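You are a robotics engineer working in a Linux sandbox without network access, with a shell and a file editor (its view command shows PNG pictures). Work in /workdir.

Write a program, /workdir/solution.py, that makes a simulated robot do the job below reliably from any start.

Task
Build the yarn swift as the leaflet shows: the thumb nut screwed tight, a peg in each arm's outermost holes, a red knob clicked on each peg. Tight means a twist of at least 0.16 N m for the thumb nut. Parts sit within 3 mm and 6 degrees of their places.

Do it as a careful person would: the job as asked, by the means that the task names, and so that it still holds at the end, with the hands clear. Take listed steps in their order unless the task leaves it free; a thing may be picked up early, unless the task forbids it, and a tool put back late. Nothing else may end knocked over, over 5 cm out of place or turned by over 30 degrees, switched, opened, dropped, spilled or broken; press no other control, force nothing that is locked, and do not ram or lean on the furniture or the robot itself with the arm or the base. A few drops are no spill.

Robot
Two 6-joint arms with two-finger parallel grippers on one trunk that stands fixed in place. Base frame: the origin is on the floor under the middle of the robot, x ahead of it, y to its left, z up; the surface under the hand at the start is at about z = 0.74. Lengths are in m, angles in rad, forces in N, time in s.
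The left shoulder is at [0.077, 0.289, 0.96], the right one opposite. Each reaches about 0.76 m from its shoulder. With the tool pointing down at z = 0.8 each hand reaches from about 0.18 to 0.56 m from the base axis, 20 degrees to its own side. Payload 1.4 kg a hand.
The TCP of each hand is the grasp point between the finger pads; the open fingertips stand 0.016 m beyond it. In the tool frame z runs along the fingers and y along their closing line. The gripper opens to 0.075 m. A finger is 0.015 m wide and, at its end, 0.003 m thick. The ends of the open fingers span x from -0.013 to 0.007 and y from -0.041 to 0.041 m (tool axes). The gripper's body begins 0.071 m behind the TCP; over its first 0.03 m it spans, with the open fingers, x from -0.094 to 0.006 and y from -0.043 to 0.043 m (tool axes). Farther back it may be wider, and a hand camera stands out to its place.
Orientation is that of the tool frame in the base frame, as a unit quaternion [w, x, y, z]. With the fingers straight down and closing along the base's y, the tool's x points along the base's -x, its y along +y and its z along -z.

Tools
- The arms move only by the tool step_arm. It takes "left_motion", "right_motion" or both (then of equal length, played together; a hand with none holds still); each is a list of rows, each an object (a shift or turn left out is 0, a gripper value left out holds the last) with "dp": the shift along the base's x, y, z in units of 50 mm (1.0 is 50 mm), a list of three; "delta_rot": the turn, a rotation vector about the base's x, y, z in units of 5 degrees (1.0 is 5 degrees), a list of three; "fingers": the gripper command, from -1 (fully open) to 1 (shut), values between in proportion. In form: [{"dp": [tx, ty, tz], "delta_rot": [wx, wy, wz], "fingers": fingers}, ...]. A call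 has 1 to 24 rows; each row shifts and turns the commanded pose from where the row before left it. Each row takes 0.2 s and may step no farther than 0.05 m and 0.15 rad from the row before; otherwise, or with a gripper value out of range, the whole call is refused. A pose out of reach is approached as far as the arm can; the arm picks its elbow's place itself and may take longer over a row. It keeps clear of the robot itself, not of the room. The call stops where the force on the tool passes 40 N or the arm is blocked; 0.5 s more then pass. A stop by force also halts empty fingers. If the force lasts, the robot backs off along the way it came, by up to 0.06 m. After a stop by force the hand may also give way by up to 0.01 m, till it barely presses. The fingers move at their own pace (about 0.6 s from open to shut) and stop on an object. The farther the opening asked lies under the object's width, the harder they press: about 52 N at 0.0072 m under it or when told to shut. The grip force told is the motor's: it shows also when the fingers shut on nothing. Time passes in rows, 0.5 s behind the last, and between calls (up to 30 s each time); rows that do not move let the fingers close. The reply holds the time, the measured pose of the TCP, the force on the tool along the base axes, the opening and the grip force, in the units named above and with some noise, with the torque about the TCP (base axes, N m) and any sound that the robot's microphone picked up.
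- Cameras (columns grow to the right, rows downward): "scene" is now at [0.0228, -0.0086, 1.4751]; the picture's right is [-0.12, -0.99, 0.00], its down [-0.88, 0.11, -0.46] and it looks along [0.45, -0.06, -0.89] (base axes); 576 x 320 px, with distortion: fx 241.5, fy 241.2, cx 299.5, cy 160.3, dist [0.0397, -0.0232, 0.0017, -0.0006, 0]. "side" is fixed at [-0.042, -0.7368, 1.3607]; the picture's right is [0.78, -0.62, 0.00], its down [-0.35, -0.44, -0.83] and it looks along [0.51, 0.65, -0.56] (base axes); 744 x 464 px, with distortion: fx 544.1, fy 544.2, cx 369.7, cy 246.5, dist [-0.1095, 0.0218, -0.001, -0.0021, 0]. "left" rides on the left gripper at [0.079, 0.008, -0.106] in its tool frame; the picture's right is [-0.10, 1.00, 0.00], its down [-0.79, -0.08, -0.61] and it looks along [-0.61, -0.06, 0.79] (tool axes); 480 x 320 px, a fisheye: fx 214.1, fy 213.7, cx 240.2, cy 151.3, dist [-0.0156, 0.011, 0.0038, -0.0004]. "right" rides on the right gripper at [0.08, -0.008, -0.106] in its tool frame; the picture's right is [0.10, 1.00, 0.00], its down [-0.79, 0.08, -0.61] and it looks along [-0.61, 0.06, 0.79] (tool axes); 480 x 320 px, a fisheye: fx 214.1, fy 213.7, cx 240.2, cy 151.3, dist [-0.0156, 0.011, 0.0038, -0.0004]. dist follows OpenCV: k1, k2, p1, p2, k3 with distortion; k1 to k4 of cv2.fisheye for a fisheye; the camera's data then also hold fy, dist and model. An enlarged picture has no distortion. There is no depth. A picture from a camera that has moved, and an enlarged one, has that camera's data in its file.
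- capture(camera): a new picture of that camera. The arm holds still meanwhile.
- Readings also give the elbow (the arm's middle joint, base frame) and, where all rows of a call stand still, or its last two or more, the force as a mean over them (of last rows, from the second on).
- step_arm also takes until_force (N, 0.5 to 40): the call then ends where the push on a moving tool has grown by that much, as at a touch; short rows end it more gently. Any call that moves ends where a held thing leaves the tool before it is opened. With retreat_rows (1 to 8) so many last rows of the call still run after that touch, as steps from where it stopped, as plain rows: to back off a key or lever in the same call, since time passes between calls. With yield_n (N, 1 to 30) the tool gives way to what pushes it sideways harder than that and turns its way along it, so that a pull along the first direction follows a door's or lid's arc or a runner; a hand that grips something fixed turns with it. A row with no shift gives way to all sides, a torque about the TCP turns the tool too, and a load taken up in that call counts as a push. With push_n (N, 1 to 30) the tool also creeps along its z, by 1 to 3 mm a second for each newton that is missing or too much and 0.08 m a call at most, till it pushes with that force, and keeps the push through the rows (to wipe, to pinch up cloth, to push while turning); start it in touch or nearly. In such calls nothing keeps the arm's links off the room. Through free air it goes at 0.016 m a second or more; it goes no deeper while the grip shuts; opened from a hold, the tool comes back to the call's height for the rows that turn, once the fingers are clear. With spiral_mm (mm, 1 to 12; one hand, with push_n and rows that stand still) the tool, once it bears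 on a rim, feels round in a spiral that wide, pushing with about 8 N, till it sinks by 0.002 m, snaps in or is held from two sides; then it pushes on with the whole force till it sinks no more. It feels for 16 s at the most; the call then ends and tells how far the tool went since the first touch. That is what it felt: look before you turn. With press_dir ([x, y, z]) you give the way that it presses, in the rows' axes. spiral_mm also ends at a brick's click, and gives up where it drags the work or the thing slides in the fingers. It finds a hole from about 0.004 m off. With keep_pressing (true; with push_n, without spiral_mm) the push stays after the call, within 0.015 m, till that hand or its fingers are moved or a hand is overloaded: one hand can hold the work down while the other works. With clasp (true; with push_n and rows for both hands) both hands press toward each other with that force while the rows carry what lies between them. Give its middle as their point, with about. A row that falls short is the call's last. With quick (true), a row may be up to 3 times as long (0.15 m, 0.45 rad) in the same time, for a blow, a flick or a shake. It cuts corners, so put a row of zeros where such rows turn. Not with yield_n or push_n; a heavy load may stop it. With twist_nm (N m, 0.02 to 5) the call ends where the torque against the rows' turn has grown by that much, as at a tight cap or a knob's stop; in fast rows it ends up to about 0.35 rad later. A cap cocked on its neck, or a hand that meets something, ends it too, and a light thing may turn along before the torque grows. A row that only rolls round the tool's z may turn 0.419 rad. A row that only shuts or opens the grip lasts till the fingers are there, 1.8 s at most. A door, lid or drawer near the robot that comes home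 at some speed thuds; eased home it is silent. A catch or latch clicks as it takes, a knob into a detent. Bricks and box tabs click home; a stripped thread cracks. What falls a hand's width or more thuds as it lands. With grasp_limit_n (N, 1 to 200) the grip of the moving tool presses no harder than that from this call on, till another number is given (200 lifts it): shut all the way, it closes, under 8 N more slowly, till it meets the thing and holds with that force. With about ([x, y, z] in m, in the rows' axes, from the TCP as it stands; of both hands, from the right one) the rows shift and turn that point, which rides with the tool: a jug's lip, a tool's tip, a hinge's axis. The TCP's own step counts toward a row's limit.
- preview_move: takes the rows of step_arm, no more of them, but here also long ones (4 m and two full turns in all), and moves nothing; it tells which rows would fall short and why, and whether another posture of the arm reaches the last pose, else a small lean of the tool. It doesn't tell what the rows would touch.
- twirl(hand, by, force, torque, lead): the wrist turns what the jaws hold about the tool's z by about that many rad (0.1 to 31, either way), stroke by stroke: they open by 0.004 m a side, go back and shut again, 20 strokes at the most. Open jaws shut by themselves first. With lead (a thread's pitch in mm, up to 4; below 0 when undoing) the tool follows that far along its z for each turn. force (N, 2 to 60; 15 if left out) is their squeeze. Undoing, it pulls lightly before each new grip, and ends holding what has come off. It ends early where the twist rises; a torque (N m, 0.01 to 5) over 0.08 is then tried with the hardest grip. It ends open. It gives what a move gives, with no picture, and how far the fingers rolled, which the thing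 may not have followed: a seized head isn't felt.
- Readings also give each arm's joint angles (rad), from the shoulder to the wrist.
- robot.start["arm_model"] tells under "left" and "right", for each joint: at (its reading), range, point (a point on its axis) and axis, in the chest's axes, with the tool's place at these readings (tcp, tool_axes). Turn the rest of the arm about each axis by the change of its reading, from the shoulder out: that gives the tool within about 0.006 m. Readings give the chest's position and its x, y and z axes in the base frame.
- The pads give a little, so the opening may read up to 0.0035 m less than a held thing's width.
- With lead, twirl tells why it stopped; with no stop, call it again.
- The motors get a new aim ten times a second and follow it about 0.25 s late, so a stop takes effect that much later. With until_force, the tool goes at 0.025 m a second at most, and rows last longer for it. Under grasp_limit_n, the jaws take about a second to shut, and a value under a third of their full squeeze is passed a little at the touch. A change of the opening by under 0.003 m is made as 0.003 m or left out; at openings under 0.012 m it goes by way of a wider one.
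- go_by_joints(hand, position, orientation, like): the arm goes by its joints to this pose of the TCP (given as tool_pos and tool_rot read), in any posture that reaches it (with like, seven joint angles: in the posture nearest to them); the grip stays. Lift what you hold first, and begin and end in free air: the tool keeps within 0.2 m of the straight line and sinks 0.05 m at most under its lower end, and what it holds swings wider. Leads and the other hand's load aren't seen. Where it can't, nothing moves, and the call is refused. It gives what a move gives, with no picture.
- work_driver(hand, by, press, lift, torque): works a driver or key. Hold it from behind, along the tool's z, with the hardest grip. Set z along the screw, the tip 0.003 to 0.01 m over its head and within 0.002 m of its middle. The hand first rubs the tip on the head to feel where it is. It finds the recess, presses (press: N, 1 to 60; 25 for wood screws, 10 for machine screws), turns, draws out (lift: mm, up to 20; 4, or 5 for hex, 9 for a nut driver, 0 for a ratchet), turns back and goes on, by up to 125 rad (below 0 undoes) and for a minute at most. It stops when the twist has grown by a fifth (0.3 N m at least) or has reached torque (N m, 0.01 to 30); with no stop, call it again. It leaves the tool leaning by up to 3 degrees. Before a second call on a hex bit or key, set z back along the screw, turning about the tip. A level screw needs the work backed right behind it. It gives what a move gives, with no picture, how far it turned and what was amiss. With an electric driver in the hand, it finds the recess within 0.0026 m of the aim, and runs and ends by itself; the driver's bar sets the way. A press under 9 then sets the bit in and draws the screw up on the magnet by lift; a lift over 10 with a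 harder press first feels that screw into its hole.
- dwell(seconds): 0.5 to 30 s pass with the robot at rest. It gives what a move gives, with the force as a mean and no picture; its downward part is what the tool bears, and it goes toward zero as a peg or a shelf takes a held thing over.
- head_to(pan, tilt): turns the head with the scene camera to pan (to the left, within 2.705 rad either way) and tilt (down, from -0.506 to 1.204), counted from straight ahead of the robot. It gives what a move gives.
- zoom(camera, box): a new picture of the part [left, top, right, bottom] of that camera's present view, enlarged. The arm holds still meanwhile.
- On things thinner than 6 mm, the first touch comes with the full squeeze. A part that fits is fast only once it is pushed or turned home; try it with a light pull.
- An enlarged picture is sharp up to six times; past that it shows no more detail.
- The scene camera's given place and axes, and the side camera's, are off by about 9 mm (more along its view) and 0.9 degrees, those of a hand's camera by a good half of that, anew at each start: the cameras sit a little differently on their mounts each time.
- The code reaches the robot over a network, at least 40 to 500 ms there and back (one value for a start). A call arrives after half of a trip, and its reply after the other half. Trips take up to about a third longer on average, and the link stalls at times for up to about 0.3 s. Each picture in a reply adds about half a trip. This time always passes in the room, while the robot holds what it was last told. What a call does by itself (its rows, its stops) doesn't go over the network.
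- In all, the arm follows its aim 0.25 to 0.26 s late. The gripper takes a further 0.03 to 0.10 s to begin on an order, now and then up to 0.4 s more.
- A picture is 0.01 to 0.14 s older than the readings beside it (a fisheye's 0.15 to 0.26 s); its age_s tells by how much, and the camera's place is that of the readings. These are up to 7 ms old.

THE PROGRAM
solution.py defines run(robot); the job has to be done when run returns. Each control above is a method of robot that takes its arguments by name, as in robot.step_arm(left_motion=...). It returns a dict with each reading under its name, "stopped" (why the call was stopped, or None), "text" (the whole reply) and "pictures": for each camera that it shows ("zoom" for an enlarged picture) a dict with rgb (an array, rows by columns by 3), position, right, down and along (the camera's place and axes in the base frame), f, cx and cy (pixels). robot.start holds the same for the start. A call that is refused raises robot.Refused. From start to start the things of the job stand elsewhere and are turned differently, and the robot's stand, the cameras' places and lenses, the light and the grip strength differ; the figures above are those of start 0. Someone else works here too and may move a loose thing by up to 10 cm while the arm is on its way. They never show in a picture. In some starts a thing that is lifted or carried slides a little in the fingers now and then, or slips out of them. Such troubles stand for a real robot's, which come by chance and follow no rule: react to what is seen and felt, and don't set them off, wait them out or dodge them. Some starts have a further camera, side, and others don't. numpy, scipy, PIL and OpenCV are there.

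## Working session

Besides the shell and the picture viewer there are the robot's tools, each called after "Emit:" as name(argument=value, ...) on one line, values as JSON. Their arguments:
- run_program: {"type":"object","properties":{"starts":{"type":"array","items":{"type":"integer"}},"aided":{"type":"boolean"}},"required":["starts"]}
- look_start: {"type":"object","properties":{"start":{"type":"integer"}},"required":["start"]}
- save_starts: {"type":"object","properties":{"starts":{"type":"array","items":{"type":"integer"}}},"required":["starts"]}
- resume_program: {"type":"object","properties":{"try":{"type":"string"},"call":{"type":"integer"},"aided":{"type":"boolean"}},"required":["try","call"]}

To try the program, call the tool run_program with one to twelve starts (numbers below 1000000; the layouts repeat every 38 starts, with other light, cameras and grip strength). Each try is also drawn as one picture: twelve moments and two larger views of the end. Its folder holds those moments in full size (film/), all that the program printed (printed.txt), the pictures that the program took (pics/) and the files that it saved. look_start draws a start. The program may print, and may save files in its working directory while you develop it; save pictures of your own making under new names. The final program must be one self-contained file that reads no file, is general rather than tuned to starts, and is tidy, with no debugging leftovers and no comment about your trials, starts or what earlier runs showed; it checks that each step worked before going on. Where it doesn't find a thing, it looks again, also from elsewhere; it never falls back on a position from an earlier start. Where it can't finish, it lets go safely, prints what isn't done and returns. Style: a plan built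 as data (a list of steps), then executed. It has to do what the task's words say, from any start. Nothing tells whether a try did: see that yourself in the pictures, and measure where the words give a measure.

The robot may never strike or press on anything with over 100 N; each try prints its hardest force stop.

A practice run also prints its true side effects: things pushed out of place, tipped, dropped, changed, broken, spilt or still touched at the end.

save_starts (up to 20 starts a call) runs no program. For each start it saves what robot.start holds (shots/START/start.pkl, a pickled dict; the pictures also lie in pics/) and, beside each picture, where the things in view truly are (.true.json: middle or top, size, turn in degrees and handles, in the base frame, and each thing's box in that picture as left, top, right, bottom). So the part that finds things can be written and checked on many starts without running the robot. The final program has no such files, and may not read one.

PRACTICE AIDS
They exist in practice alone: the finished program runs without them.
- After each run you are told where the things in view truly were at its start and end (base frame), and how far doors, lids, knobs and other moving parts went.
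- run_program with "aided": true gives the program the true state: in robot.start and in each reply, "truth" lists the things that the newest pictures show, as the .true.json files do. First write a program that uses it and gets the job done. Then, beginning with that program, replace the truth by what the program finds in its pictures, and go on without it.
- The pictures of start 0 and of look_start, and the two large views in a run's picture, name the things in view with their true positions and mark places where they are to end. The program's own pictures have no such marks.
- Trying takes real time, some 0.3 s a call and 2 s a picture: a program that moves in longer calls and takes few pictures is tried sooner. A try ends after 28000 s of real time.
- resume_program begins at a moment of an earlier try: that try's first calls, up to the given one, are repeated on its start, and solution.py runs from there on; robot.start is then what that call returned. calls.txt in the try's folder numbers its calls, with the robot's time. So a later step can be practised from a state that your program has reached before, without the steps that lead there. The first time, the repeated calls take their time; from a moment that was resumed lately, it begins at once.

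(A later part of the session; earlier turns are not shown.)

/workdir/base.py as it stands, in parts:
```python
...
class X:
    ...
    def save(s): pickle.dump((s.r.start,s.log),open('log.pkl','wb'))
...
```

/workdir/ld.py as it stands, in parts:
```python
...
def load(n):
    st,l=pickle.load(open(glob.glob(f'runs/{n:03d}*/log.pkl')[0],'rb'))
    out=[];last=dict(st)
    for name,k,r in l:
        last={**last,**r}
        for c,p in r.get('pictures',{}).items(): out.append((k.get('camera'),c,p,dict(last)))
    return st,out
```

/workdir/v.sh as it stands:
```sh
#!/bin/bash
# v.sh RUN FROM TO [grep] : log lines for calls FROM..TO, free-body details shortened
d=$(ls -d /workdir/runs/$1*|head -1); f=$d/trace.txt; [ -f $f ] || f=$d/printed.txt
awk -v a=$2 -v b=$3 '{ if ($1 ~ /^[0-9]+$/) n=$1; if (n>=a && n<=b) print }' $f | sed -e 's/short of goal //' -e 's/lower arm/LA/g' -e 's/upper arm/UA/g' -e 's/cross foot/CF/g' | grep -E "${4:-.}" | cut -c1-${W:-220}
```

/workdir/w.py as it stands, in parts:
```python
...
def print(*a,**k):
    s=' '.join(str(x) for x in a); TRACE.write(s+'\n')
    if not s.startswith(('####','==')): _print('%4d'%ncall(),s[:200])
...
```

Emit:
run_program(starts=[39,42,45,50], aided=true)

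```text
start 39: the program ran to its end; ended at 252 s after 125 calls; force stops 0; side effects: none; picture: runs/045_start39/film.png
truly, at the start (base frame, m): cross foot middle [0.505, 0.195, 0.758], turned -88.0 degrees; swift spacer middle [0.266, 0.18, 0.762], turned 80.0 degrees; thrust washer middle [0.425, 0.11, 0.76], turned -90.0 degrees; swift arm middle [0.575, 0.135, 0.758], turned -90.0 degrees; swift arm middle [0.575, -0.295, 0.758], turned -90.0 degrees; swift peg middle [0.49, -0.312, 0.796], turned -90.0 degrees; swift peg middle [0.49, -0.357, 0.796], turned -90.0 degrees; swift peg middle [0.49, -0.402, 0.796], turned -90.0 degrees; swift peg middle [0.49, -0.447, 0.796], turned -90.0 degrees; thumb nut middle [0.304, 0.112, 0.758], turned -86.0 degrees; peg knob middle [0.275, -0.34, 0.755], turned -42.0 degrees; peg knob middle [0.452, -0.41, 0.759], turned -108.0 degrees; peg knob middle [0.352, -0.303, 0.759], turned 100.0 degrees; peg knob middle [0.455, -0.209, 0.759], turned -84.0 degrees; swift foot middle [0.435, -0.08, 0.794], turned -45.0 degrees; swift project board middle [0.445, -0.08, 0.753], turned -90.0 degrees
truly, at the end (base frame, m): cross foot middle [0.393, 0.017, 0.764], turned -12.0 degrees; swift spacer middle [0.266, 0.18, 0.762], turned 80.0 degrees; thrust washer middle [0.425, 0.11, 0.76], turned -90.0 degrees; swift arm middle [0.575, 0.135, 0.758], turned -90.0 degrees; swift arm middle [0.575, -0.295, 0.758], turned -90.0 degrees; swift peg middle [0.49, -0.312, 0.796], turned -90.0 degrees; swift peg middle [0.49, -0.357, 0.796], turned -90.0 degrees; swift peg middle [0.49, -0.402, 0.796], turned -90.0 degrees; swift peg middle [0.49, -0.447, 0.796], turned -90.0 degrees; thumb nut middle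 [0.304, 0.112, 0.758], turned -86.0 degrees; peg knob middle [0.275, -0.34, 0.755], turned -42.0 degrees; peg knob middle [0.452, -0.41, 0.759], turned -108.0 degrees; peg knob middle [0.352, -0.303, 0.759], turned 100.0 degrees; peg knob middle [0.455, -0.209, 0.759], turned -84.0 degrees; swift foot middle [0.39, -0.079, 0.794], turned -30.0 degrees; swift project board middle [0.445, -0.08, 0.753], turned -90.0 degrees
  39 DROP cross foot at [395, 66, 844]
  41 lap the cross foot over the foot: the cross foot has left the fingers
  61 lap the cross foot over the foot: the fingers have not closed on the cross foot
  77 lap the cross foot over the foot: the fingers have not closed on the cross foot
  95 lap the cross foot over the foot: the fingers have not closed on the cross foot
 108 lap the cross foot over the foot: the fingers have not closed on the cross foot
 121 lap the cross foot over the foot: the fingers have not closed on the cross foot
 125 Not done: lap the cross foot over the foot; put the spacer on the bolt; put the washer on the bolt; put the arm with its notch up on the bolt; lap the other arm over it; put the thumb nut on the bolt;
 125 total calls 125 real 275s cpu 44 {'head_to': 1, 'step_arm': 179, 'capture': 18, 'zoom': 22}

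start 42: the program ran to its end; ended at 1093 s after 587 calls; force stops 0; side effects: none; picture: runs/045_start42/film.png
truly, at the start (base frame, m): cross foot middle [0.455, 0.145, 0.758], turned -88.0 degrees; swift spacer middle [0.245, 0.137, 0.766], turned -77.0 degrees; thrust washer middle [0.375, 0.06, 0.76], turned -90.0 degrees; swift arm middle [0.525, 0.085, 0.758], turned -90.0 degrees; swift arm middle [0.525, -0.345, 0.758], turned -90.0 degrees; swift peg middle [0.44, -0.363, 0.796], turned -90.0 degrees; swift peg middle [0.44, -0.408, 0.796], turned -90.0 degrees; swift peg middle [0.44, -0.453, 0.796], turned -90.0 degrees; swift peg middle [0.44, -0.498, 0.796], turned -90.0 degrees; thumb nut middle [0.313, 0.14, 0.758], turned 152.0 degrees; peg knob middle [0.256, -0.208, 0.759], turned -139.0 degrees; peg knob middle [0.381, -0.361, 0.759], turned 111.0 degrees; peg knob middle [0.238, -0.493, 0.759], turned 111.0 degrees; peg knob middle [0.343, -0.467, 0.759], turned 104.0 degrees; swift foot middle [0.385, -0.13, 0.794], turned -45.0 degrees; swift project board middle [0.395, -0.13, 0.753], turned -90.0 degrees
truly, at the end (base frame, m): cross foot middle [0.353, -0.107, 0.758], turned 156.0 degrees; swift spacer middle [0.353, -0.107, 0.784], turned -156.0 degrees; thrust washer middle [0.353, -0.107, 0.804], turned 171.0 degrees; swift arm middle [0.354, -0.108, 0.816], turned -116.0 degrees; swift arm middle [0.354, -0.108, 0.816], turned -26.0 degrees; swift peg middle [0.406, -0.21, 0.793], turned -68.0 degrees; swift peg middle [0.498, -0.178, 0.853], turned -25.0 degrees; swift peg middle [0.21, -0.037, 0.855], turned 18.0 degrees; swift peg middle [0.576, -0.312, 0.75], turned 147.0 degrees; thumb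 nut middle [0.353, -0.107, 0.836], turned 63.0 degrees; peg knob middle [0.353, -0.408, 0.759], turned 95.0 degrees; peg knob middle [0.381, -0.361, 0.759], turned 111.0 degrees; peg knob middle [0.238, -0.493, 0.759], turned 111.0 degrees; peg knob middle [0.343, -0.467, 0.759], turned 104.0 degrees; swift foot middle [0.353, -0.107, 0.794], turned 65.0 degrees; swift project board middle [0.395, -0.13, 0.753], turned -90.0 degrees
  57 DROP cross foot at [389, -49, 869]
  59 lap the cross foot over the foot: the cross foot has left the fingers
  77 lap the cross foot over the foot: the right hand does not reach the cross foot's place
 192 DROP lower arm at [480, 46, 852]
 194 put the arm with its notch up on the bolt: the lower arm has left the fingers
 423 DROP peg at [414, -206, 870]
 425 push peg 1 into an outermost hole: the peg has left the fingers
 502 DROP peg at [515, -310, 926]
 504 push peg 3 into an outermost hole: the peg has left the fingers
 514 push peg 3 into an outermost hole: the peg is not where it was
 523 push peg 3 into an outermost hole: no hand can take the peg
 539 push peg 3 into an outermost hole: the peg is not where it was
 563 push peg 3 into an outermost hole: no hand can take the peg
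 584 push peg 3 into an outermost hole: the peg is not where it was
 587 Not done: push peg 3 into an outermost hole; push peg 4 into an outermost hole; click knob 1 onto a peg; click knob 2 onto a peg; click knob 3 onto a peg; click knob 4 onto a peg; turn the arms into l
 587 total calls 587 real 1589s cpu 133 {'head_to': 1, 'step_arm': 1258, 'capture': 80, 'zoom': 109}

start 45: the program ran to its end; ended at 550 s after 301 calls; force stops 0; side effects: none; picture: runs/045_start45/film.png
truly, at the start (base frame, m): cross foot middle [0.405, 0.245, 0.758], turned -88.0 degrees; swift spacer middle [0.32, 0.331, 0.766], turned -127.0 degrees; thrust washer middle [0.325, 0.16, 0.76], turned -90.0 degrees; swift arm middle [0.475, 0.185, 0.758], turned -90.0 degrees; swift arm middle [0.475, -0.245, 0.758], turned -90.0 degrees; swift peg middle [0.39, -0.263, 0.796], turned -90.0 degrees; swift peg middle [0.39, -0.308, 0.796], turned -90.0 degrees; swift peg middle [0.39, -0.353, 0.796], turned -90.0 degrees; swift peg middle [0.39, -0.398, 0.796], turned -90.0 degrees; thumb nut middle [0.239, 0.242, 0.758], turned -170.0 degrees; peg knob middle [0.525, -0.303, 0.75], turned 86.0 degrees; peg knob middle [0.413, -0.218, 0.759], turned 14.0 degrees; peg knob middle [0.229, -0.248, 0.759], turned 38.0 degrees; peg knob middle [0.253, -0.177, 0.759], turned -149.0 degrees; swift foot middle [0.335, -0.03, 0.794], turned -45.0 degrees; swift project board middle [0.345, -0.03, 0.753], turned -90.0 degrees
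truly, at the end (base frame, m): cross foot middle [0.334, -0.025, 0.758], turned -135.0 degrees; swift spacer middle [0.334, -0.025, 0.784], turned 172.0 degrees; thrust washer middle [0.335, -0.025, 0.804], turned -116.0 degrees; swift arm middle [0.354, 0.039, 0.776], turned -5.0 degrees; swift arm middle [0.475, -0.245, 0.758], turned -90.0 degrees; swift peg middle [0.39, -0.262, 0.796], turned -90.0 degrees; swift peg middle [0.39, -0.307, 0.796], turned -90.0 degrees; swift peg middle [0.39, -0.352, 0.796], turned -90.0 degrees; swift peg middle [0.39, -0.397, 0.796], turned -90.0 degrees; thumb nut middle [0.239, 0.242, 0.758], turned -170.0 degrees; peg knob middle [0.525, -0.303, 0.75], turned 86.0 degrees; peg knob middle [0.413, -0.218, 0.759], turned 14.0 degrees; peg knob middle [0.229, -0.248, 0.759], turned 38.0 degrees; peg knob middle [0.29, -0.218, 0.759], turned -150.0 degrees; red jumper middle [0.383, -0.699, 0.767], its own corners (two of the hem, then the upper outer ends) [[0.392, -0.606, 0.745], [0.435, -0.811, 0.742], [0.372, -0.72, 0.741], [0.36, -0.707, 0.741]], the middle of its top edge [0.455, -0.724, 0.742], 15% lying open; swift project board middle [0.345, -0.03, 0.753], turned -90.0 degrees
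  23 DROP knob at [313, -209, 780]
  25 clear the room for the swift: the knob has left the fingers
 114 the spacer did not go in; once more
 146 DROP washer at [366, 81, 850]
 148 put the washer on the bolt: the washer has left the fingers
 242 put the arm with its notch up on the bolt: the lower arm cannot be lined up from here
 245 DROP lower arm at [371, 18, 866]
 247 find the parts: the lower arm has left the fingers
 261 put the arm with its notch up on the bolt: the two arms were taken for each other
 271 put the arm with its notch up on the bolt: the two arms were taken for each other
 280 put the arm with its notch up on the bolt: the two arms were taken for each other
 289 put the arm with its notch up on the bolt: the two arms were taken for each other
 298 put the arm with its notch up on the bolt: the two arms were taken for each other
 301 Not done: put the arm with its notch up on the bolt; lap the other arm over it; put the thumb nut on the bolt; screw the thumb nut tight; push peg 1 into an outermost hole; push peg 2 into an outermos
 301 total calls 301 real 696s cpu 82 {'head_to': 2, 'step_arm': 475, 'capture': 46, 'zoom': 81}

start 50: the program ran to its end; ended at 1892 s after 1207 calls; force stops 0; side effects: none; picture: runs/045_start50/film.png
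truly, at the start (base frame, m): cross foot middle [0.505, 0.345, 0.758], turned -88.0 degrees; swift spacer middle [0.305, 0.37, 0.766], turned -102.0 degrees; thrust washer middle [0.425, 0.26, 0.76], turned -90.0 degrees; swift arm middle [0.575, 0.285, 0.758], turned -90.0 degrees; swift arm middle [0.575, -0.145, 0.758], turned -90.0 degrees; swift peg middle [0.49, -0.162, 0.796], turned -90.0 degrees; swift peg middle [0.49, -0.207, 0.796], turned -90.0 degrees; swift peg middle [0.49, -0.252, 0.796], turned -90.0 degrees; swift peg middle [0.49, -0.297, 0.796], turned -90.0 degrees; thumb nut middle [0.298, 0.244, 0.758], turned -46.0 degrees; peg knob middle [0.298, 0.034, 0.759], turned 107.0 degrees; peg knob middle [0.344, -0.156, 0.759], turned -34.0 degrees; peg knob middle [0.465, -0.071, 0.759], turned 134.0 degrees; peg knob middle [0.387, -0.205, 0.759], turned 51.0 degrees; red jumper middle [0.483, -0.599, 0.767], its own corners (two of the hem, then the upper outer ends) [[0.492, -0.506, 0.745], [0.536, -0.711, 0.742], [0.473, -0.62, 0.741], [0.461, -0.607, 0.741]], the middle of its top edge [0.555, -0.623, 0.742], 15% lying open; swift foot middle [0.435, 0.07, 0.794], turned -45.0 degrees
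truly, at the end (base frame, m): cross foot middle [0.441, 0.082, 0.758], turned -136.0 degrees; swift spacer middle [0.442, 0.082, 0.784], turned -147.0 degrees; thrust washer middle [0.442, 0.083, 0.804], turned -103.0 degrees; swift arm middle [0.442, 0.083, 0.816], turned 133.0 degrees; swift arm middle [0.441, 0.082, 0.816], turned -136.0 degrees; swift peg middle [0.53, 0.164, 0.834], turned -35.0 degrees; swift peg middle [0.332, 0.199, 0.854], turned -80.0 degrees; swift peg middle [0.326, -0.029, 0.853], turned -28.0 degrees; swift peg middle [0.551, -0.034, 0.854], turned 10.0 degrees; thumb nut middle [0.442, 0.082, 0.836], turned 93.0 degrees; peg knob middle [-0.107, -0.12, 0.058], turned 92.0 degrees; peg knob middle [0.551, -0.034, 0.901], turned -134.0 degrees; peg knob middle [0.332, 0.199, 0.901], turned 115.0 degrees; peg knob middle [0.497, 0.131, 0.838], turned -50.0 degrees; red jumper middle [0.483, -0.599, 0.767], its own corners (two of the hem, then the upper outer ends) [[0.492, -0.506, 0.745], [0.536, -0.711, 0.742], [0.473, -0.62, 0.741], [0.461, -0.607, 0.741]], the middle of its top edge [0.555, -0.623, 0.742], 15% lying open; swift foot middle [0.442, 0.082, 0.794], turned -46.0 degrees
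  24 DROP knob at [390, -199, 800]
  26 clear the room for the swift: the knob has left the fingers
 189 DROP upper arm at [551, -153, 800]
 191 lap the other arm over it: the upper arm has left the fingers
 255 DROP nut at [330, 208, 839]
 257 put the thumb nut on the bolt: the nut has left the fingers
 294 put the thumb nut on the bolt: the nut has turned in the fingers, or its place has
 462 DROP peg at [473, -210, 813]
 464 push peg 1 into an outermost hole: the peg has left the fingers
 510 DROP peg at [525, -62, 847]
 512 push peg 2 into an outermost hole: the peg has left the fingers
 683 the knob did not go in; once more
 701 the knob did not go in; once more
 719 the knob did not go in; once more
 723 click knob 1 onto a peg: the knob has turned in the fingers, or its place has
 727 DROP knob at [354, -102, 949]
 729 find the parts: the knob has left the fingers
 919 the knob did not go in; once more
 945 the knob did not go in; once more
 961 the knob did not go in; once more
 994 the knob did not go in; once more
 995 click knob 4 onto a peg: the knob does not go in
1010 push peg 3 into an outermost hole: the knob is not where it was
1073 push peg 4 into an outermost hole: the peg is not where it was
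1089 push peg 4 into an outermost hole: the peg is not where it was
1105 push peg 4 into an outermost hole: the peg is not where it was
1137 push peg 4 into an outermost hole: the peg is not where it was
1161 push peg 4 into an outermost hole: the peg is not where it was
1204 push peg 4 into an outermost hole: the peg is not where it was
1207 Not done: push peg 4 into an outermost hole; click knob 1 onto a peg; click knob 2 onto a peg; click knob 3 onto a peg; click knob 4 onto a peg; turn the arms into line with the feet; take the hands a
1207 total calls 1207 real 3410s cpu 242 {'head_to': 1, 'step_arm': 2801, 'capture': 142, 'zoom': 216}
```

```bash
cd /workdir; W=150 ./v.sh 045_start50 455 730 'take|insert|set_down|put_aside|recover|press_(peg|knob) (T|F)|:|let_go|find|DROP|relocate|turn_arms|forget' | head -70
```

```text
 460  forget peg@[475, -210, 752]
 461  -> take True
 461 insert right UA@[423, 72, 807] 
DROP peg at [473, -210, 813]
push peg 1 into an outermost hole: the peg has left the fingers
 464 recover
#### done: find the parts 4 calls
 471 turn_arms -0.003 0.140
 471 take <c2.3 right peg@[474, -256, 752] pitch 12 along 0 roll 0 tilt 0>
 478  forget peg@[475, -256, 752]
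 479  -> take True
 479 insert right UA@[423, 72, 807] 
 497   -> press_peg True
 497  let_go right 0.060
#### done: push peg 1 into an outermost hole 30 calls
 501 turn_arms -0.016 0.140
 501 take <c3.8 right peg@[476, -166, 752] pitch 36 along 0 roll 0 tilt 0>
 508  forget peg@[477, -166, 752]
 509  -> take True
 509 insert right LA@[423, 72, 807] 
DROP peg at [525, -62, 847]
push peg 2 into an outermost hole: the peg has left the fingers
 512 recover
#### done: find the parts 4 calls
 519 turn_arms -0.026 0.140
 519 take <c4.4 right peg@[474, -301, 752] pitch 36 along 0 roll 0 tilt 0>
 527  forget peg@[475, -301, 752]
 528  -> take True
 528 insert right LA@[423, 72, 807] 
 554   -> press_peg True
 554  let_go right 0.060
#### done: push peg 2 into an outermost hole 39 calls
 563  find 0.55 | peg@[476, -211, 752] t0 1.00 E[-15,-4,0]t0/0 | peg@[525, -67, 756] t89 0.95 E[-12,-4,0]t90/90 
 563 turn_arms -0.034 0.140
 563 take <c4.6 right peg@[476, -211, 752] pitch 28 along 0 roll 0 tilt 0>
 571  forget peg@[475, -211, 752]
 572  -> take True
 572 insert right LA@[422, 71, 807] 
 600   -> press_peg True
 600  let_go right 0.060
#### done: push peg 3 into an outermost hole 46 calls
 604 turn_arms -0.063 0.140
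 604 turn_arms 3.142
 621 turn_arms -0.050 0.140
 621 take <c7.5 right peg@[525, -67, 756] pitch -52 along 4 roll 0 tilt 89>
 630  forget peg@[528, -65, 756]
 631  -> take True
 631 insert right UA@[424, 72, 807] 
 646   -> press_peg True
 646  let_go right 0.060
#### done: push peg 4 into an outermost hole 46 calls
 650 turn_arms -0.057 0.140
 650 take <c2.4 right knob@[415, -190, 749] pitch 12 along 0 roll 0 tilt 0>
 657  forget knob@[413, -198, 749]
 658  -> take True
 658 insert right peg@[314, -45, 809] 
 683   -> press_knob False
 701   -> press_knob False
 719   -> press_knob False
click knob 1 onto a peg: the knob has turned in the fingers, or its place has
 723 recover
DROP knob at [354, -102, 949]
 728 !! right {'heard': 'thud'}
find the parts: the knob has left the fingers
 729 recover
#### done: find the parts 4 calls
```

View /workdir/runs/045_start50/film.png

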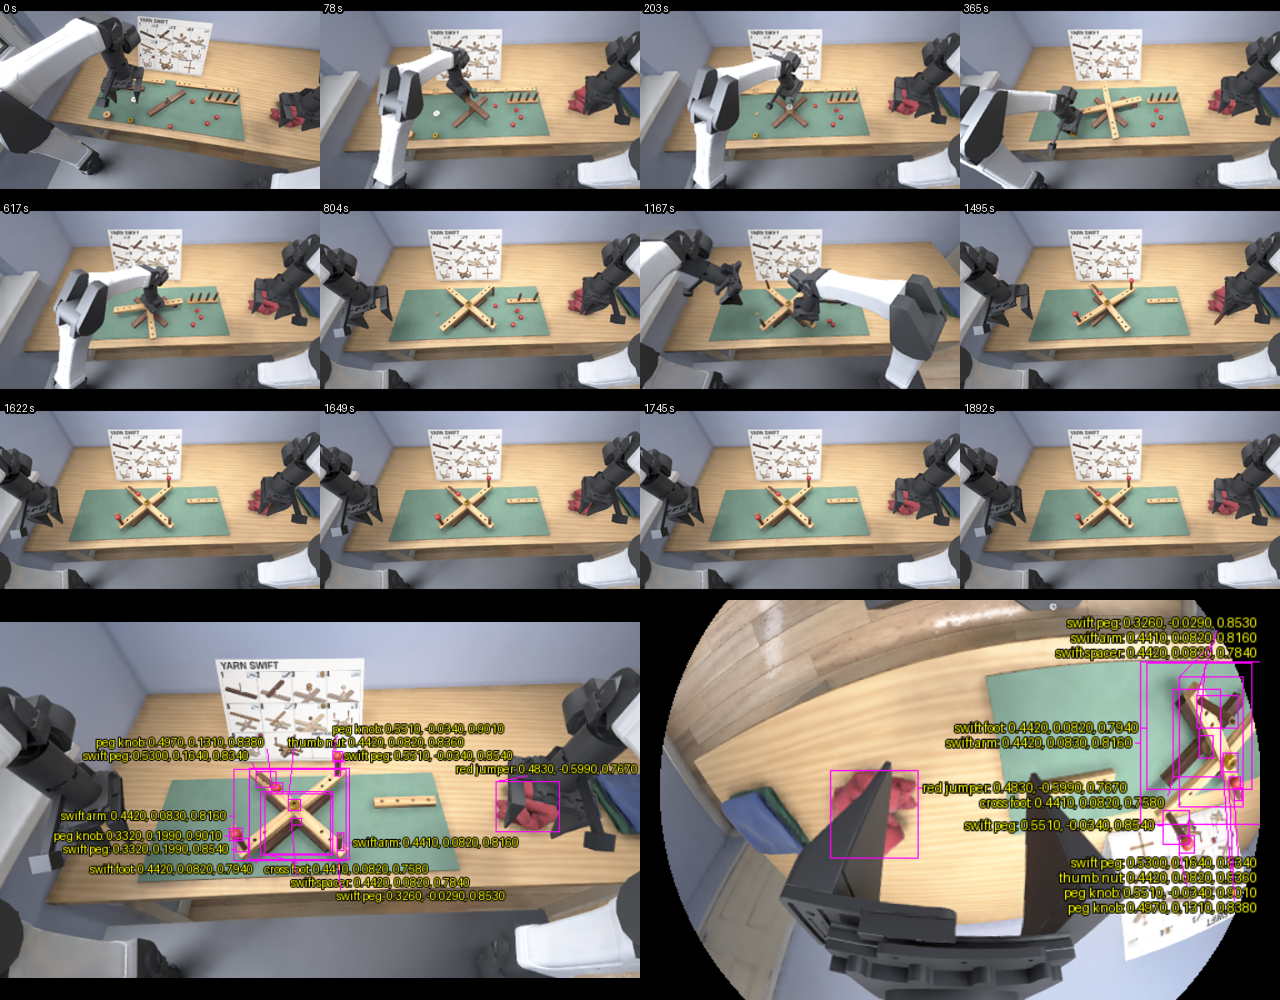

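```bash
cd /workdir && W=200 ./v.sh 045_start50 621 703 | sed -E 's/\| (UA|foot|LA) [^|]*//g' | cut -c1-150 | head -80
```

```text
 621   look [0.7 -1.4 -2.9 0.2 -0.1 0.1] board 0.93 
 621   -> push_arms True
 621 turn_arms -0.050 0.140
 621 take <c7.5 right peg@[525, -67, 756] pitch -52 along 4 roll 0 tilt 89>
 622  travel left [260, 370, 1010] off [1.2 0.2 -0.3 -0.3 -0.5 0.1]
 623  travel right [458, -130, 806] off [5.2 -2.2 4.7 0.3 -1.0 -0.5]
 623  inspect right peg@[525, -67, 756]
 625   look [-0.9 -6.2 7.1 0 0.4 -0.8] board 0.95 | peg [0 0.1 -0.9 -0.8 0 0] 0.97/97 E[-12,-3,0]t90/90
 628  trim 2 x [-2.3 4.6 -2.3 0.2 0.3 0.9] -> [-0.1 0.4 -1.2 0.1 0.2 0.2] left 0.8
 629  grip 0.000 ->0.0125
 630  look [1.2 -0.7 -1.1 0.2 -0.3 0.1] board 0.99 | peg [0 -0.6 -2.2 0.4 0 0] 1.00/20 E[-11,-1,-1]t90/90
 630  forget peg@[528, -65, 756]
 631  -> take True
 631 insert right UA@[424, 72, 807] 
 633  travel right [320, -54, 908] off [1.3 1.4 4.4 0.3 -0.4 0]
 633  watcher right 
 634   travel left [350, 240, 1030] off [-2.2 1.4 3.0 0 -0.3 0.1]
 635   look [-1.9 2.4 6.2 0.5 0.3 0.6] board 0.90
 635  line_up right UA@[424, 72, 807]  0.015 left 0
 637   look [0.6 2.2 -4.6 0.5 -0.8 1.0] board 0.99 | peg [0.8 0.4 0.6 0 0 -0.1] 0.34/110 E[-14,0,-3]t1/1 
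 638   cross [0.7 -0.1 3.3 0 0.2 0] 0.94/54 E[-14,-1,0]t1/1 base 0.94/141 E[-12,-2,0]y-89t1/0 
 639   trim 1 x [1 0 -11 0 -1 -1] -> [0.9 0.2 2.0 -0.6 -0.5 -1.6] left 1.0
 640   look [-0.2 0.2 0.2 0.1 0 0.1] board 1.00 | peg [0 -0.1 -0.3 0.1 0 0] 0.44/78 E[-14,-1,-1]t2/2 
 641   cross [0.3 0.1 1.0 0 0.2 0] 0.87/52 E[-14,-2,0]t2/2 base 0.92/140 E[-12,-2,0]y-89t1/0 
 641   trim 0 x [0.7 0 2.0 -1.4 -0.7 -1.8] -> [0.7 0 2.0 -1.4 -0.7 -1.8] left 1.0
 642  soft  [-0.7 -0.9 -2.1 -0.2 0.3 0] F [-3.0 0.2 1.0] tz 0.01 open 0.0125
 642  press_peg right  
 643   soft  [1.1 -1.7 -4.3 -1.0 -0.6 0.2] F [0.7 0.8 3.5] tz 0.01 open 0.0125
 644   push 4 [0.4 -0.7 -0.9 -0.2 -0.1 0.1] F [-5.2 0.1 5.1] tz -0.04 open 0.0125
 645   press [0 0 -7.0] went [-0.6 0.2 -2.7 -0.3 -0.3 0.1] F [1.2 -0.4 9.0]
 646   soft  [-0.6 -0.3 -2.1 -0.4 -0.3 0.3] F [0.4 0.9 -2.4] tz 0.01 open 0.0125
 646   -> press_peg True
 646  let_go right 0.060
 647   grip 0.026 ->0.0255
 650  look [-0.2 -0.1 -0.2 0 0.1 -0.3] board 0.98 
#### done: push peg 4 into an outermost hole 46 calls
== checkpoint real 1846s call 650
 650 turn_arms -0.057 0.140
 650 take <c2.4 right knob@[415, -190, 749] pitch 12 along 0 roll 0 tilt 0>
 651  travel left [260, 370, 1010] off [1.2 0.6 -1.4 0 -0.5 -0.6]
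 652  travel right [403, -185, 817] off [0.6 -0.2 0.2 0.1 0.1 0]
 652  inspect right knob@[415, -190, 749]
 654   look [1.8 3.2 3.3 0 0.8 0.3] board 0.75 | knob [0.7 -4.8 0 0 0 0] 0.53/81 E[-10,-6,-1]t0/28
 655  trim 0 x [0.9 1.6 -0.4 0.1 -0.4 0.1] -> [0.9 1.6 -0.4 0.1 -0.4 0.1] left 0.8
 656  grip 0.000 ->0.0228
 657  look [0.3 -0.7 0.6 -0.1 -0.4 0.2] board 0.93 | knob [1.1 -3.1 0 0 0 0] 0.96/25 E[-8,-5,0]t0/9
 657  forget knob@[413, -198, 749]
 658  -> take True
 658 insert right peg@[314, -45, 809] 
 659  travel right [309, -46, 937] off [9.9 2.6 5.3 0.8 -1.9 -0.5]
 659  watcher right 
 660   travel left [350, 240, 1030] off [-6.4 0.2 2.2 -0.4 0.1 -0.1]
 661   look [-1.1 -1.0 -1.9 0 -0.4 0] board 0.95
 661  line_up right peg@[314, -45, 809]  0.007 left 0
 663   look [-2.0 -1.1 -2.0 0 0.1 -0.2] board 0.91 | knob [-0.5 0.4 0.7 0.1 -0.3 0.1] 0.78/64 E[-7,-2,0]t1/8 
 664   cross [0 0 0 0 0 0] 0.00/12 E[-7,-2,0]t1/8 base 0.94/85 E[-13,-2,0]t1/0 IGNORED
 668   trim 4 x [14 4 -8 1 -2 -0] -> [0.2 -0.2 -0.5 0.2 -0.9 -0.8] left 0.4
 669   look [-0.4 -0.5 -0.9 -0.1 0.2 0] board 0.90 | knob [-0.1 0.1 0.2 0 0.4 0.1] 0.65/43 E[-7,-1,0]t1/9 
 670   cross [-1.4 -0.2 1.6 0 1.5 0] 0.25/12 E[-8,-1,2]t2/9 base 0.95/85 E[-13,-2,0]t1/0 IGNORED
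 673   trim 3 x [1.1 0.2 -0.2 0.3 -1.5 -0.8] -> [-0.4 0.5 -0.1 0.6 -0.9 0.3] left 0.8
 674   look [0 -0.4 0.1 0 -0.1 -0.1] board 0.89 | knob [0.2 0 -0.1 0 -0.8 0.1] 0.72/43 E[-8,-2,0]t1/10 
 675   cross [-2.1 -0.2 1.9 0 -0.3 0] 0.60/5 E[-10,-2,2]t1/10 base 0.99/86 E[-13,-2,0]t1/0 IGNORED
 676   trim 1 x [-1.2 0.8 -0.4 0.5 -0.4 0.4] -> [-0.5 0.4 -0.6 0.8 -0.4 -0.4] left 0.7
 677  soft  [-0.3 -0.6 -3.0 -0.4 0.4 0] F [-1.8 -2.4 -0.2] tz -0.01 open 0.0228
 677  press_knob right  
 678   soft  [-4 -5 -12 -1 1 0] F [3.4 2.9 3.5] tz 0.05 open 0.0228
 679   press [1.1 1.2 -7.8] went [0.7 1.3 -2.8 0.1 -0.3 0.2] F [-0.5 -1.1 7.7]
 680   press [2 2 -12] went [0.7 1.7 -2.4 0.1 -0.1 0.1] F [-3 -2 11]
 681   press [2 2 -15] went [0.6 1.2 -1.9 0 -0.1 0] F [-2 -2 15]
 682   press [3 3 -18] went [-10 -10 -37 -4 4 -0] F [0.7 0.4 1.2]
 683   soft  [-2.1 -1.8 -0.5 -0.4 0.6 0] F [0.6 -0.2 -1.4] tz 0.05 open 0.0226
 683   -> press_knob False
the knob did not go in; once more
 684  soft  [0.6 1.2 -1.9 -0.3 -0.1 -0.2] F [-1.4 0.2 -3.9] tz -0.01 open 0.0226
 684  line_up right peg@[315, -46, 808]  0.007 left -0.002
 686   look [-0.8 1.3 0.1 -0.1 0 0.4] board 0.91 | knob [0.3 0.4 1.4 0.1 0.5 0.1] 0.94/65 E[-8,-1,0]t1/46 
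 687   cross [0 0 0 0 0 0] 0.00/10 E[-8,-1,0]t1/46 base 0.94/81 E[-13,-2,0]t1/0 IGNORED
 692   trim 5 x [15 -8 -11 0 -1 5] -> [0.1 -0.6 -0.8 0.9 -1.1 1.9] left 0.9
 693   look [-0.5 0 0.3 0.2 0 0.1] board 0.87 | knob [0.1 0 0 0 -0.4 0.1] 0.84/45 E[-8,-1,-1]t1/46 
 694   cross [-2.8 -0.3 2.8 0 1.2 0] 0.36/11 E[-11,-1,1]t0/46 base 0.94/85 E[-13,-2,0]t1/0 IGNORED
```

```bash
cd /workdir && python3 - <<'E'
from PIL import Image
import glob,cv2,numpy as np
d='runs/045_start50/'
def P(n):
    im=cv2.imread(glob.glob(d+'p%04d_*.png'%n)[0]); return Image.fromarray(im)
ims=[P(n) for n in (654,657,663,664)]
M=Image.new('RGB',(1280,320))
for k,i in enumerate(ims): M.paste(i.crop((120,120,360,360)).resize((320,320),Image.LANCZOS),(320*k,0))
M.save('tmp/m.png')
import pickle
st,log=pickle.load(open(d+'log.pkl','rb'))
for n in (654,657,663):
    for t in log[n-1][2]['truth']:
        if t['name']=='peg knob': print(n,{k:v for k,v in t.items() if k not in('name','box')})
E
W=200 ./v.sh 045_start50 20 60 'DROP|find|take|inspect|knob \[|relocate' | cut -c1-170
```

```text
654 {'centre': [0.424, -0.189, 0.76], 'size': [0.024, 0.024, 0.02], 'yaw': 107.0, 'tilt': 152, 'foot_top_z': [0.743, 0.777]}
654 {'centre': [0.344, -0.156, 0.759], 'size': [0.024, 0.024, 0.02], 'yaw': -34.0, 'tilt': 0, 'foot_top_z': [0.749, 0.769]}
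654 {'centre': [0.465, -0.071, 0.759], 'size': [0.024, 0.024, 0.02], 'yaw': 134.0, 'tilt': 0, 'foot_top_z': [0.749, 0.769]}
654 {'centre': [0.386, -0.205, 0.759], 'size': [0.024, 0.024, 0.02], 'yaw': 51.0, 'tilt': 0, 'foot_top_z': [0.749, 0.769]}
657 {'centre': [0.421, -0.193, 0.759], 'size': [0.024, 0.024, 0.02], 'yaw': 101.0, 'tilt': 171, 'foot_top_z': [0.747, 0.772]}
657 {'centre': [0.344, -0.156, 0.759], 'size': [0.024, 0.024, 0.02], 'yaw': -34.0, 'tilt': 0, 'foot_top_z': [0.749, 0.769]}
657 {'centre': [0.465, -0.071, 0.759], 'size': [0.024, 0.024, 0.02], 'yaw': 134.0, 'tilt': 0, 'foot_top_z': [0.749, 0.769]}
657 {'centre': [0.386, -0.205, 0.759], 'size': [0.024, 0.024, 0.02], 'yaw': 51.0, 'tilt': 0, 'foot_top_z': [0.749, 0.769]}
663 {'centre': [0.308, -0.048, 0.921], 'size': [0.024, 0.024, 0.02], 'yaw': 129.0, 'tilt': 172, 'foot_top_z': [0.908, 0.933]}
663 {'centre': [0.344, -0.156, 0.759], 'size': [0.024, 0.024, 0.02], 'yaw': -34.0, 'tilt': 0, 'foot_top_z': [0.749, 0.769]}
663 {'centre': [0.465, -0.071, 0.759], 'size': [0.024, 0.024, 0.02], 'yaw': 134.0, 'tilt': 0, 'foot_top_z': [0.749, 0.769]}
663 {'centre': [0.386, -0.205, 0.759], 'size': [0.024, 0.024, 0.02], 'yaw': 51.0, 'tilt': 0, 'foot_top_z': [0.749, 0.769]}
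  22   look [-0.2 0.2 0.8 0.2 0.1 0.2] board 0.95 | knob [-0.1 -0.7 0 0 0 0] 1.00/25 E[-12,-2,0]t0/0
  23   -> take True
DROP knob at [390, -199, 800]
#### done: find the parts 4 calls
  33 take <c3.5 left CF@[497, 342, 749] pitch 0 along 28 roll 0 tilt 0>
  35  inspect left CF@[497, 342, 749]
  42  -> take True
```

View /workdir/tmp/m.png

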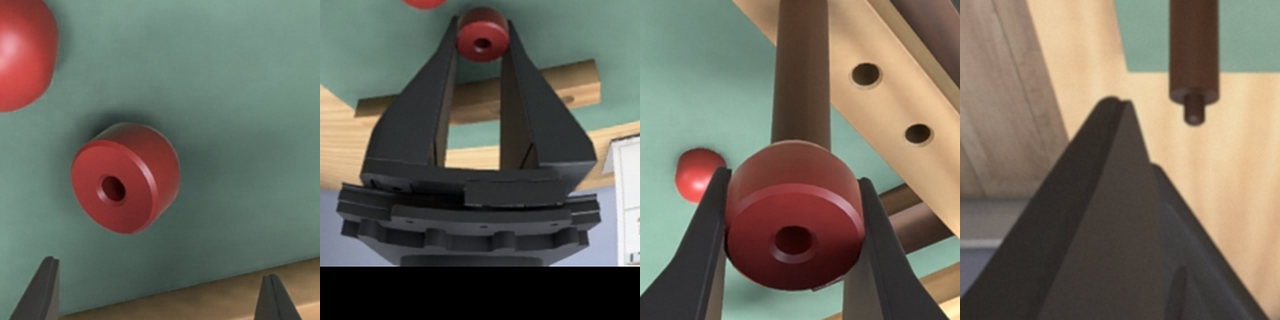

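```bash
cd /workdir && W=220 ./v.sh 041_start19 156 186 | cut -c1-220 | head -40; ls runs/041_start19 | grep -v '^o\|^look\|^cross\|^state' | head; sed -n 160,172p runs/041_start19/calls.txt | cut -c1-250
```

```text
 158  look [-1.5 0 -1.9 0.2 -0.3 0.1] board 0.92 | foot [-0.2 -1.0 0 0 0 0.4] 0.92/365 
#### done: put the washer on the bolt 27 calls
== checkpoint real 389s call 158
 158 take <c7.3 left LA@[494, 168, 749] pitch 8 along -24 roll 0 tilt 0>
 159  travel right [260, -370, 1010] off [0.4 1.2 -2.1 0.8 0.7 -1.4]
 161  grip 0.046 ->0.0455
 161  travel left [494, 203, 818] off [0.3 -0.5 -0.8 0.3 0.4 0.2]
 161  inspect left LA@[494, 168, 749]
 163   look [1.9 3.0 4.2 0.6 -0.2 0.4] board 0.92 | LA [-0.7 0.7 0 0 0 0.2] 0.99/231 
 165  trim 1 x [0.6 -1.0 -3.9 -0.3 0 -0.2] -> [-0.2 -0.6 0.3 0.1 0.1 -0.3] left 0.3
 166  grip 0.000 ->0.0296
 166  forget LA@[495, 169, 749]
 167  -> take True
 167 insert left foot@[362, -39, 749] 
 168  !! left {'stopped': 'stopped in row 8 (left hand): the held thing left the tool; the commanded pose is now the measured one'}
put the arm with its notch up on the bolt: the LA has left the fingers
 168 recover
 169  soft  [0.6 -0.1 0.8 -0.1 -0.1 -0.8] F [-1.3 1.4 -1.0] tz 0.10 open 0.0000
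 170  grip 0.014 ->0.0141
 171  soft  [-2.3 1.4 -0.6 0.1 0.2 0] F [0.8 -0.6 -2.8] tz 0.01 open 0.0141
== checkpoint real 416s call 171
 172 travel left [260, 370, 1010] off [1.0 -2.0 -3.8 -0.3 0.6 0.3]
 175 forget knob@[171, -394, 740]
#### done: find the parts 4 calls
== checkpoint real 422s call 175
 175 survey LA
 178  find 0.55 | LA@[453, 75, 749] t0 0.86  MISSING
 178  view_from left -0.100 0.220 70
 179   travel left [300, 152, 929] off [2.5 2.1 7.0 -0.8 -1.4 -0.4]
 181   look [-1.2 -1.0 -1.6 -0.4 -0.2 -0.2] board 0.92 | foot [0.2 -1.5 0 0 0 -0.3] 0.88/85 
 181  find 0.55 MISSING
 181  view_from right -0.100 0.220 70
 182   travel left [260, 370, 1010] off [-3.5 -0.5 -6.3 -0.8 1.8 0.2]
 183   travel right [300, -288, 929] off [-5.3 1.2 3.4 -1.1 -0.9 0.3]
 185   look [1.3 -1.8 0.5 0.1 -0.7 -0.2] board 0.66 | foot [-0.6 1.8 0 0 0 0.3] 0.88/75 
 185  find 0.55 MISSING
 185  view_from left -0.100 0.080 20
 186   travel right [260, -370, 1010] off [-3.2 -1.6 0.9 0 0.5 -0.7]
calls.txt
film.png
printed.txt
solution.py
trace.txt
160 290.6 s step_arm
161 291.6 s step_arm
162 291.9 s capture
163 292.3 s zoom
164 295.0 s step_arm
165 296.3 s step_arm
166 297.5 s step_arm
167 299.3 s step_arm
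168 301.9 s step_arm
169 303.3 s step_arm
170 304.4 s step_arm
171 306.0 s step_arm
172 310.3 s step_arm
```

```bash
cd /workdir && sed -n 1,135p src/a_geom.py | grep -v '^$' | sed -n 14,125p; sed -n 1,130p src/b_model.py | grep -v '^$'
```

```text
from scipy.spatial import ConvexHull, cKDTree
from scipy.spatial.transform import Rotation
MM = 0.001
DEG = np.pi / 180
X, Y, Z = np.eye(3)
# --------------------------------------------------------------------------- rigid motions
def unit(v):
    return v / (np.linalg.norm(v, axis=-1, keepdims=True) + 1e-12)
def turn(rotvec):
    return cv2.Rodrigues(np.asarray(rotvec, float))[0]
def rotvec(R):
    return Rotation.from_matrix(R).as_rotvec()
def squared(R):
    """The rotation nearest to a matrix of rounded axes."""
    return Rotation.from_matrix(R).as_matrix()
def pose(p=(0, 0, 0), R=None):
    T = np.eye(4)
    T[:3, 3] = p
    if R is not None:
        T[:3, :3] = R
    return T
def flat(x, y, z, yaw=0.0):
    return pose((x, y, z), turn(Z * yaw))
def inv(T):
    return pose(-T[:3, :3].T @ T[:3, 3], T[:3, :3].T)
def apply(T, points):
    return np.asarray(points) @ T[:3, :3].T + T[:3, 3]
def twist(d):
    """The motion that a six-vector (shift, turn) stands for."""
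    return pose(d[:3], turn(d[3:]))
def untwist(T):
    return np.r_[T[:3, 3], rotvec(T[:3, :3])]
def shifted(T, v):
    return pose(T[:3, 3] + v, T[:3, :3])
def turned(T, w, about):
    R = turn(w)
    return pose(about + R @ (T[:3, 3] - about), R @ T[:3, :3])
def pose_errors(goals, poses):
    """Shift and turn, in base axes, from each pose to its goal."""
    turns = Rotation.from_matrix(goals[:, :3, :3] @ poses[:, :3, :3].transpose(0, 2, 1))
    return np.c_[goals[:, :3, 3] - poses[:, :3, 3], turns.as_rotvec()]
def nudged(poses, error):
    """Poses shifted and turned, each about its own origin, by a six-vector in base axes."""
    poses = np.array(poses)
    poses[..., :3, 3] += error[:3]
    poses[..., :3, :3] = turn(error[3:]) @ poses[..., :3, :3]
    return poses
def swing(a, b):
    """The shortest turn, as a rotation vector, from direction a to direction b."""
    axis = np.cross(a, b)
    if np.linalg.norm(axis) < 1e-9 and a @ b < 0:
        return np.pi * unit(np.cross(a, [0.3, 0.5, 0.8]))
    return unit(axis) * np.arctan2(np.linalg.norm(axis), a @ b)
def yaw_of(T):
    return np.arctan2(T[1, 0], T[0, 0])
def tilt_of(T):
    return np.arccos(np.clip(T[2, 2], -1, 1))
def wrap(angle, period=2 * np.pi):
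    return (angle + period / 2) % period - period / 2
def spun_like(T, other, step=1e-9):
    """A pose turned about its own z, by whole steps, to be as like another as it can."""
    return T @ flat(0, 0, 0, step * np.round(yaw_of(inv(T) @ other) / step))
def heading(angle):
    return np.array([np.cos(angle), np.sin(angle), 0.0])
def spread(shift_mm, turn_deg):
    """Covariance of a pose from standard deviations along and about its own axes."""
    return np.diag(np.r_[np.ones(3) * shift_mm * MM, np.ones(3) * turn_deg * DEG] ** 2)
def carry_over(cov, T):
    """A covariance given in one frame, seen from the frame that stands at T in it."""
    R, p = T[:3, :3], T[:3, 3]
    A = np.zeros((6, 6))
    A[:3, :3] = A[3:, 3:] = R.T
    A[:3, 3:] = R.T @ np.cross(np.eye(3), p).T
    return A @ cov @ A.T
# --------------------------------------------------------------------------- the solid model
# stuff: its two hues and its lightness (see features), counted from those of the green mat
LOOKS = {"mat": (0, 0, 0), "wood": (0.35, -0.11, 0.04), "dark": (0.45, -0.05, -0.15),
         "rim": (0.42, -0.08, -0.15), "steel": (0.17, 0.09, 0.0), "white": (0.19, 0.1, 0.2),
         "brass": (0.3, -0.46, -0.22), "red": (0.95, 0.02, -0.17), "hole": (0.5, -0.2, -0.5),
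         "finger": (0.2, 0.1, -0.33), "shade": (0.45, -0.05, -0.32), "light": (0.27, 0.0, -0.05),
         "unknown": (0, 0, 0)}
GLARE = {"wood": (0.23, -0.04, 0.14), "dark": (0.33, -0.01, 0.0),      # a second look, by the light
         "brass": (0.2, -0.05, 0.2), "steel": (0.17, 0.05, -0.2), "shade": (0.33, -0.01, -0.2),
         "light": (0.0, 0.0, -0.22), "white": (0.22, 0.16, -0.16)}
STUFF = list(LOOKS)
PALETTE = np.array([[LOOKS[s] for s in STUFF], [GLARE.get(s, LOOKS[s]) for s in STUFF]], np.float32)
class Solid:
    """A convex solid of one stuff, given by its corners in mm."""
    def __init__(self, corners, stuff, edges=True):
        corners = np.asarray(corners, float) * MM
        hull = ConvexHull(corners)
        self.stuff = STUFF.index(stuff)
        self.corners = corners[hull.vertices]
        self.centre = (corners.max(0) + corners.min(0)) / 2
        self.radius = np.linalg.norm(corners - self.centre, axis=1).max()
        self.planes = np.unique(np.round(hull.equations, 7), axis=0)
        pieces = []
        for face, (simplex, others) in enumerate(zip(hull.simplices, hull.neighbors)):
            for k, other in enumerate(others):
                n, m = hull.equations[face, :3], hull.equations[other, :3]
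                if other > face and n @ m < 0.99999:
                    a, b = corners[np.delete(simplex, k)]
                    t = np.linspace(0, 1, int(np.linalg.norm(b - a) / 0.008) + 2)[:, None]
                    line = a + t * (b - a)
                    pieces += [(p, q, n, m) for p, q in zip(line, line[1:])]
        self.pieces = np.array(pieces).reshape(-1, 4, 3)
        ends = self.pieces[:, :2].reshape(-1, 3)
        self.samples = ends[np.unique(np.round(ends / 0.004), axis=0, return_index=True)[1]]
        if not edges:
            self.pieces = self.pieces[:0]
    def hit(self, origin, rays):
        """How far each ray goes before it enters the solid (inf if it never does)."""
        depth = np.full(len(rays), np.inf)
        to_centre = self.centre - origin
        near = np.flatnonzero(to_centre @ to_centre - (rays @ to_centre) ** 2 < self.radius ** 2)
        slope = rays[near] @ self.planes[:, :3].T
        t = -(self.planes[:, :3] @ origin + self.planes[:, 3]) / np.where(slope == 0, 1e-12, slope)
        enter = np.where(slope < 0, t, -np.inf).max(1)
        leave = np.where(slope >= 0, t, np.inf).min(1)
        inside = (enter < leave) & (enter > 0)
        depth[near[inside]] = enter[inside]
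        return depth
    def moved(self, T):
        other = copy.copy(self)
        other.corners, other.centre = apply(T, self.corners), apply(T, self.centre)
        other.samples = apply(T, self.samples)
        normals = self.planes[:, :3] @ T[:3, :3].T
        other.planes = np.c_[normals, self.planes[:, 3] - normals @ T[:3, 3]]
        other.pieces = self.pieces @ T[:3, :3].T + np.outer([1, 1, 0, 0], T[:3, 3])
        return other
    def gap(self, points):
        """A lower bound of each point's distance from the solid; below zero inside it."""
        return (points @ self.planes[:, :3].T + self.planes[:, 3]).max(1)
def box(x, y, z, stuff, edges=True):
    return Solid(list(itertools.product(x, y, z)), stuff, edges)
def lathe(profile, stuff, x=0.0, sides=32, edges=True):
    """A turned solid from (radius, height) pairs."""
    angles = np.arange(sides) * 2 * np.pi / sides
    grow = 2 / (1 + np.cos(np.pi / sides))
    return Solid([(x + grow * r * np.cos(a), grow * r * np.sin(a), z)
                  for r, z in profile for a in angles], stuff, edges)
def bore(radius, low, high, x=0.0):
    """A hole, drawn as a dark disc just under either face."""
    return lathe([(radius, low + 0.8), (radius, high - 0.8)], "hole", x, 20)
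def bar(length, stuff, notch_up, holes=()):
    """A half-lapped bar with its origin under its middle."""
    half, lap = length / 2, (0, 9) if notch_up else (9, 18)
    ends = [box((s * NOTCH, s * half), (-15, 15), (0, 18), stuff) for s in (-1, 1)]
    return (ends + [box((-NOTCH, NOTCH), (-15, 15), lap, stuff), bore(4.35, *lap)]
            + [bore(4.35, 0, 18, s * x) for x in holes for s in (-1, 1)])
def finger(side):
    """One finger in the tool's axes, with its inner face at y = 0."""
    def slab(*levels):
        return [(x, side * y, z) for level, z in levels for x, y in level]
    return [Solid(slab(*levels), "finger") for levels in zip(FINGER, FINGER[1:])]
NOTCH = 15.6
HOLES = (100, 130, 160)
FINGER = [([(6.0, 0), (6.0, 2.7), (-6.7, 2.7), (-6.7, 0)], 16.0),
          ([(6.3, 0.95), (6.3, 7.6), (-30.8, 5.3), (-30.8, 0.95)], -11.5),
          ([(8.0, 4.1), (8.0, 27.5), (-73.6, 12.0), (-73.6, 4.1)], -62.0)]
MAT, STEP = np.array([(-150, 170), (-410, 410)]), 9       # the board's extent and thickness
RACK = np.array([(41, 69), (-390, -210)])
TOP = 0.74 + STEP * MM
# where the board's post and rack hold their parts
FIXTURES = {"washer": [flat(-0.010, 0.190, 0.008)],
            "peg": [flat(0.055, y, 0.003) for y in (-0.233, -0.278, -0.323, -0.368)]}
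SHAPES = {
    "board": [box(*MAT, (-1, 0), "mat"), box(*MAT, (-STEP, -1), "rim", edges=False),
              box((-190, 900), (-1200, 1200), (-30, -STEP), "wood", edges=False),
              box(*RACK, (0, 18), "wood"),
              lathe([(3.7, 0), (3.7, 18)], "wood", sides=12).moved(FIXTURES["washer"][0] @ flat(0, 0, -0.008))],
    "foot": bar(250, "dark", True)[:3] + [lathe([(3.85, 9), (3.85, 89.2), (3.05, 90)], "steel", sides=20)],
    "cross foot": bar(250, "dark", False),
    "lower arm": bar(360, "wood", True, HOLES),
    "upper arm": bar(360, "wood", False, HOLES),
    "spacer": [lathe([(19, 0), (20, 1), (20, 7), (16, 13)], "wood"),
               lathe([(16, 12), (16, 22)], "wood"),
               lathe([(16, 21), (20, 27), (20, 33), (19, 34)], "wood"), bore(4.35, 0, 34)],
    "washer": [lathe([(16.5, 0), (17, 0.5), (17, 5.5), (16.5, 6)], "white")],
    "nut": [lathe([(9, 0), (9, 4.5)], "brass"), bore(4.5, 0, 19),
            lathe([(9, 3.7), (14.2, 6), (14.2, 17), (12.1, 19)], "brass")],
    "peg": [lathe([(2.85, 0), (3.85, 1), (3.85, 15)], "dark", sides=20),
            lathe([(6.85, 15), (6.85, 82)], "dark", sides=24),
```

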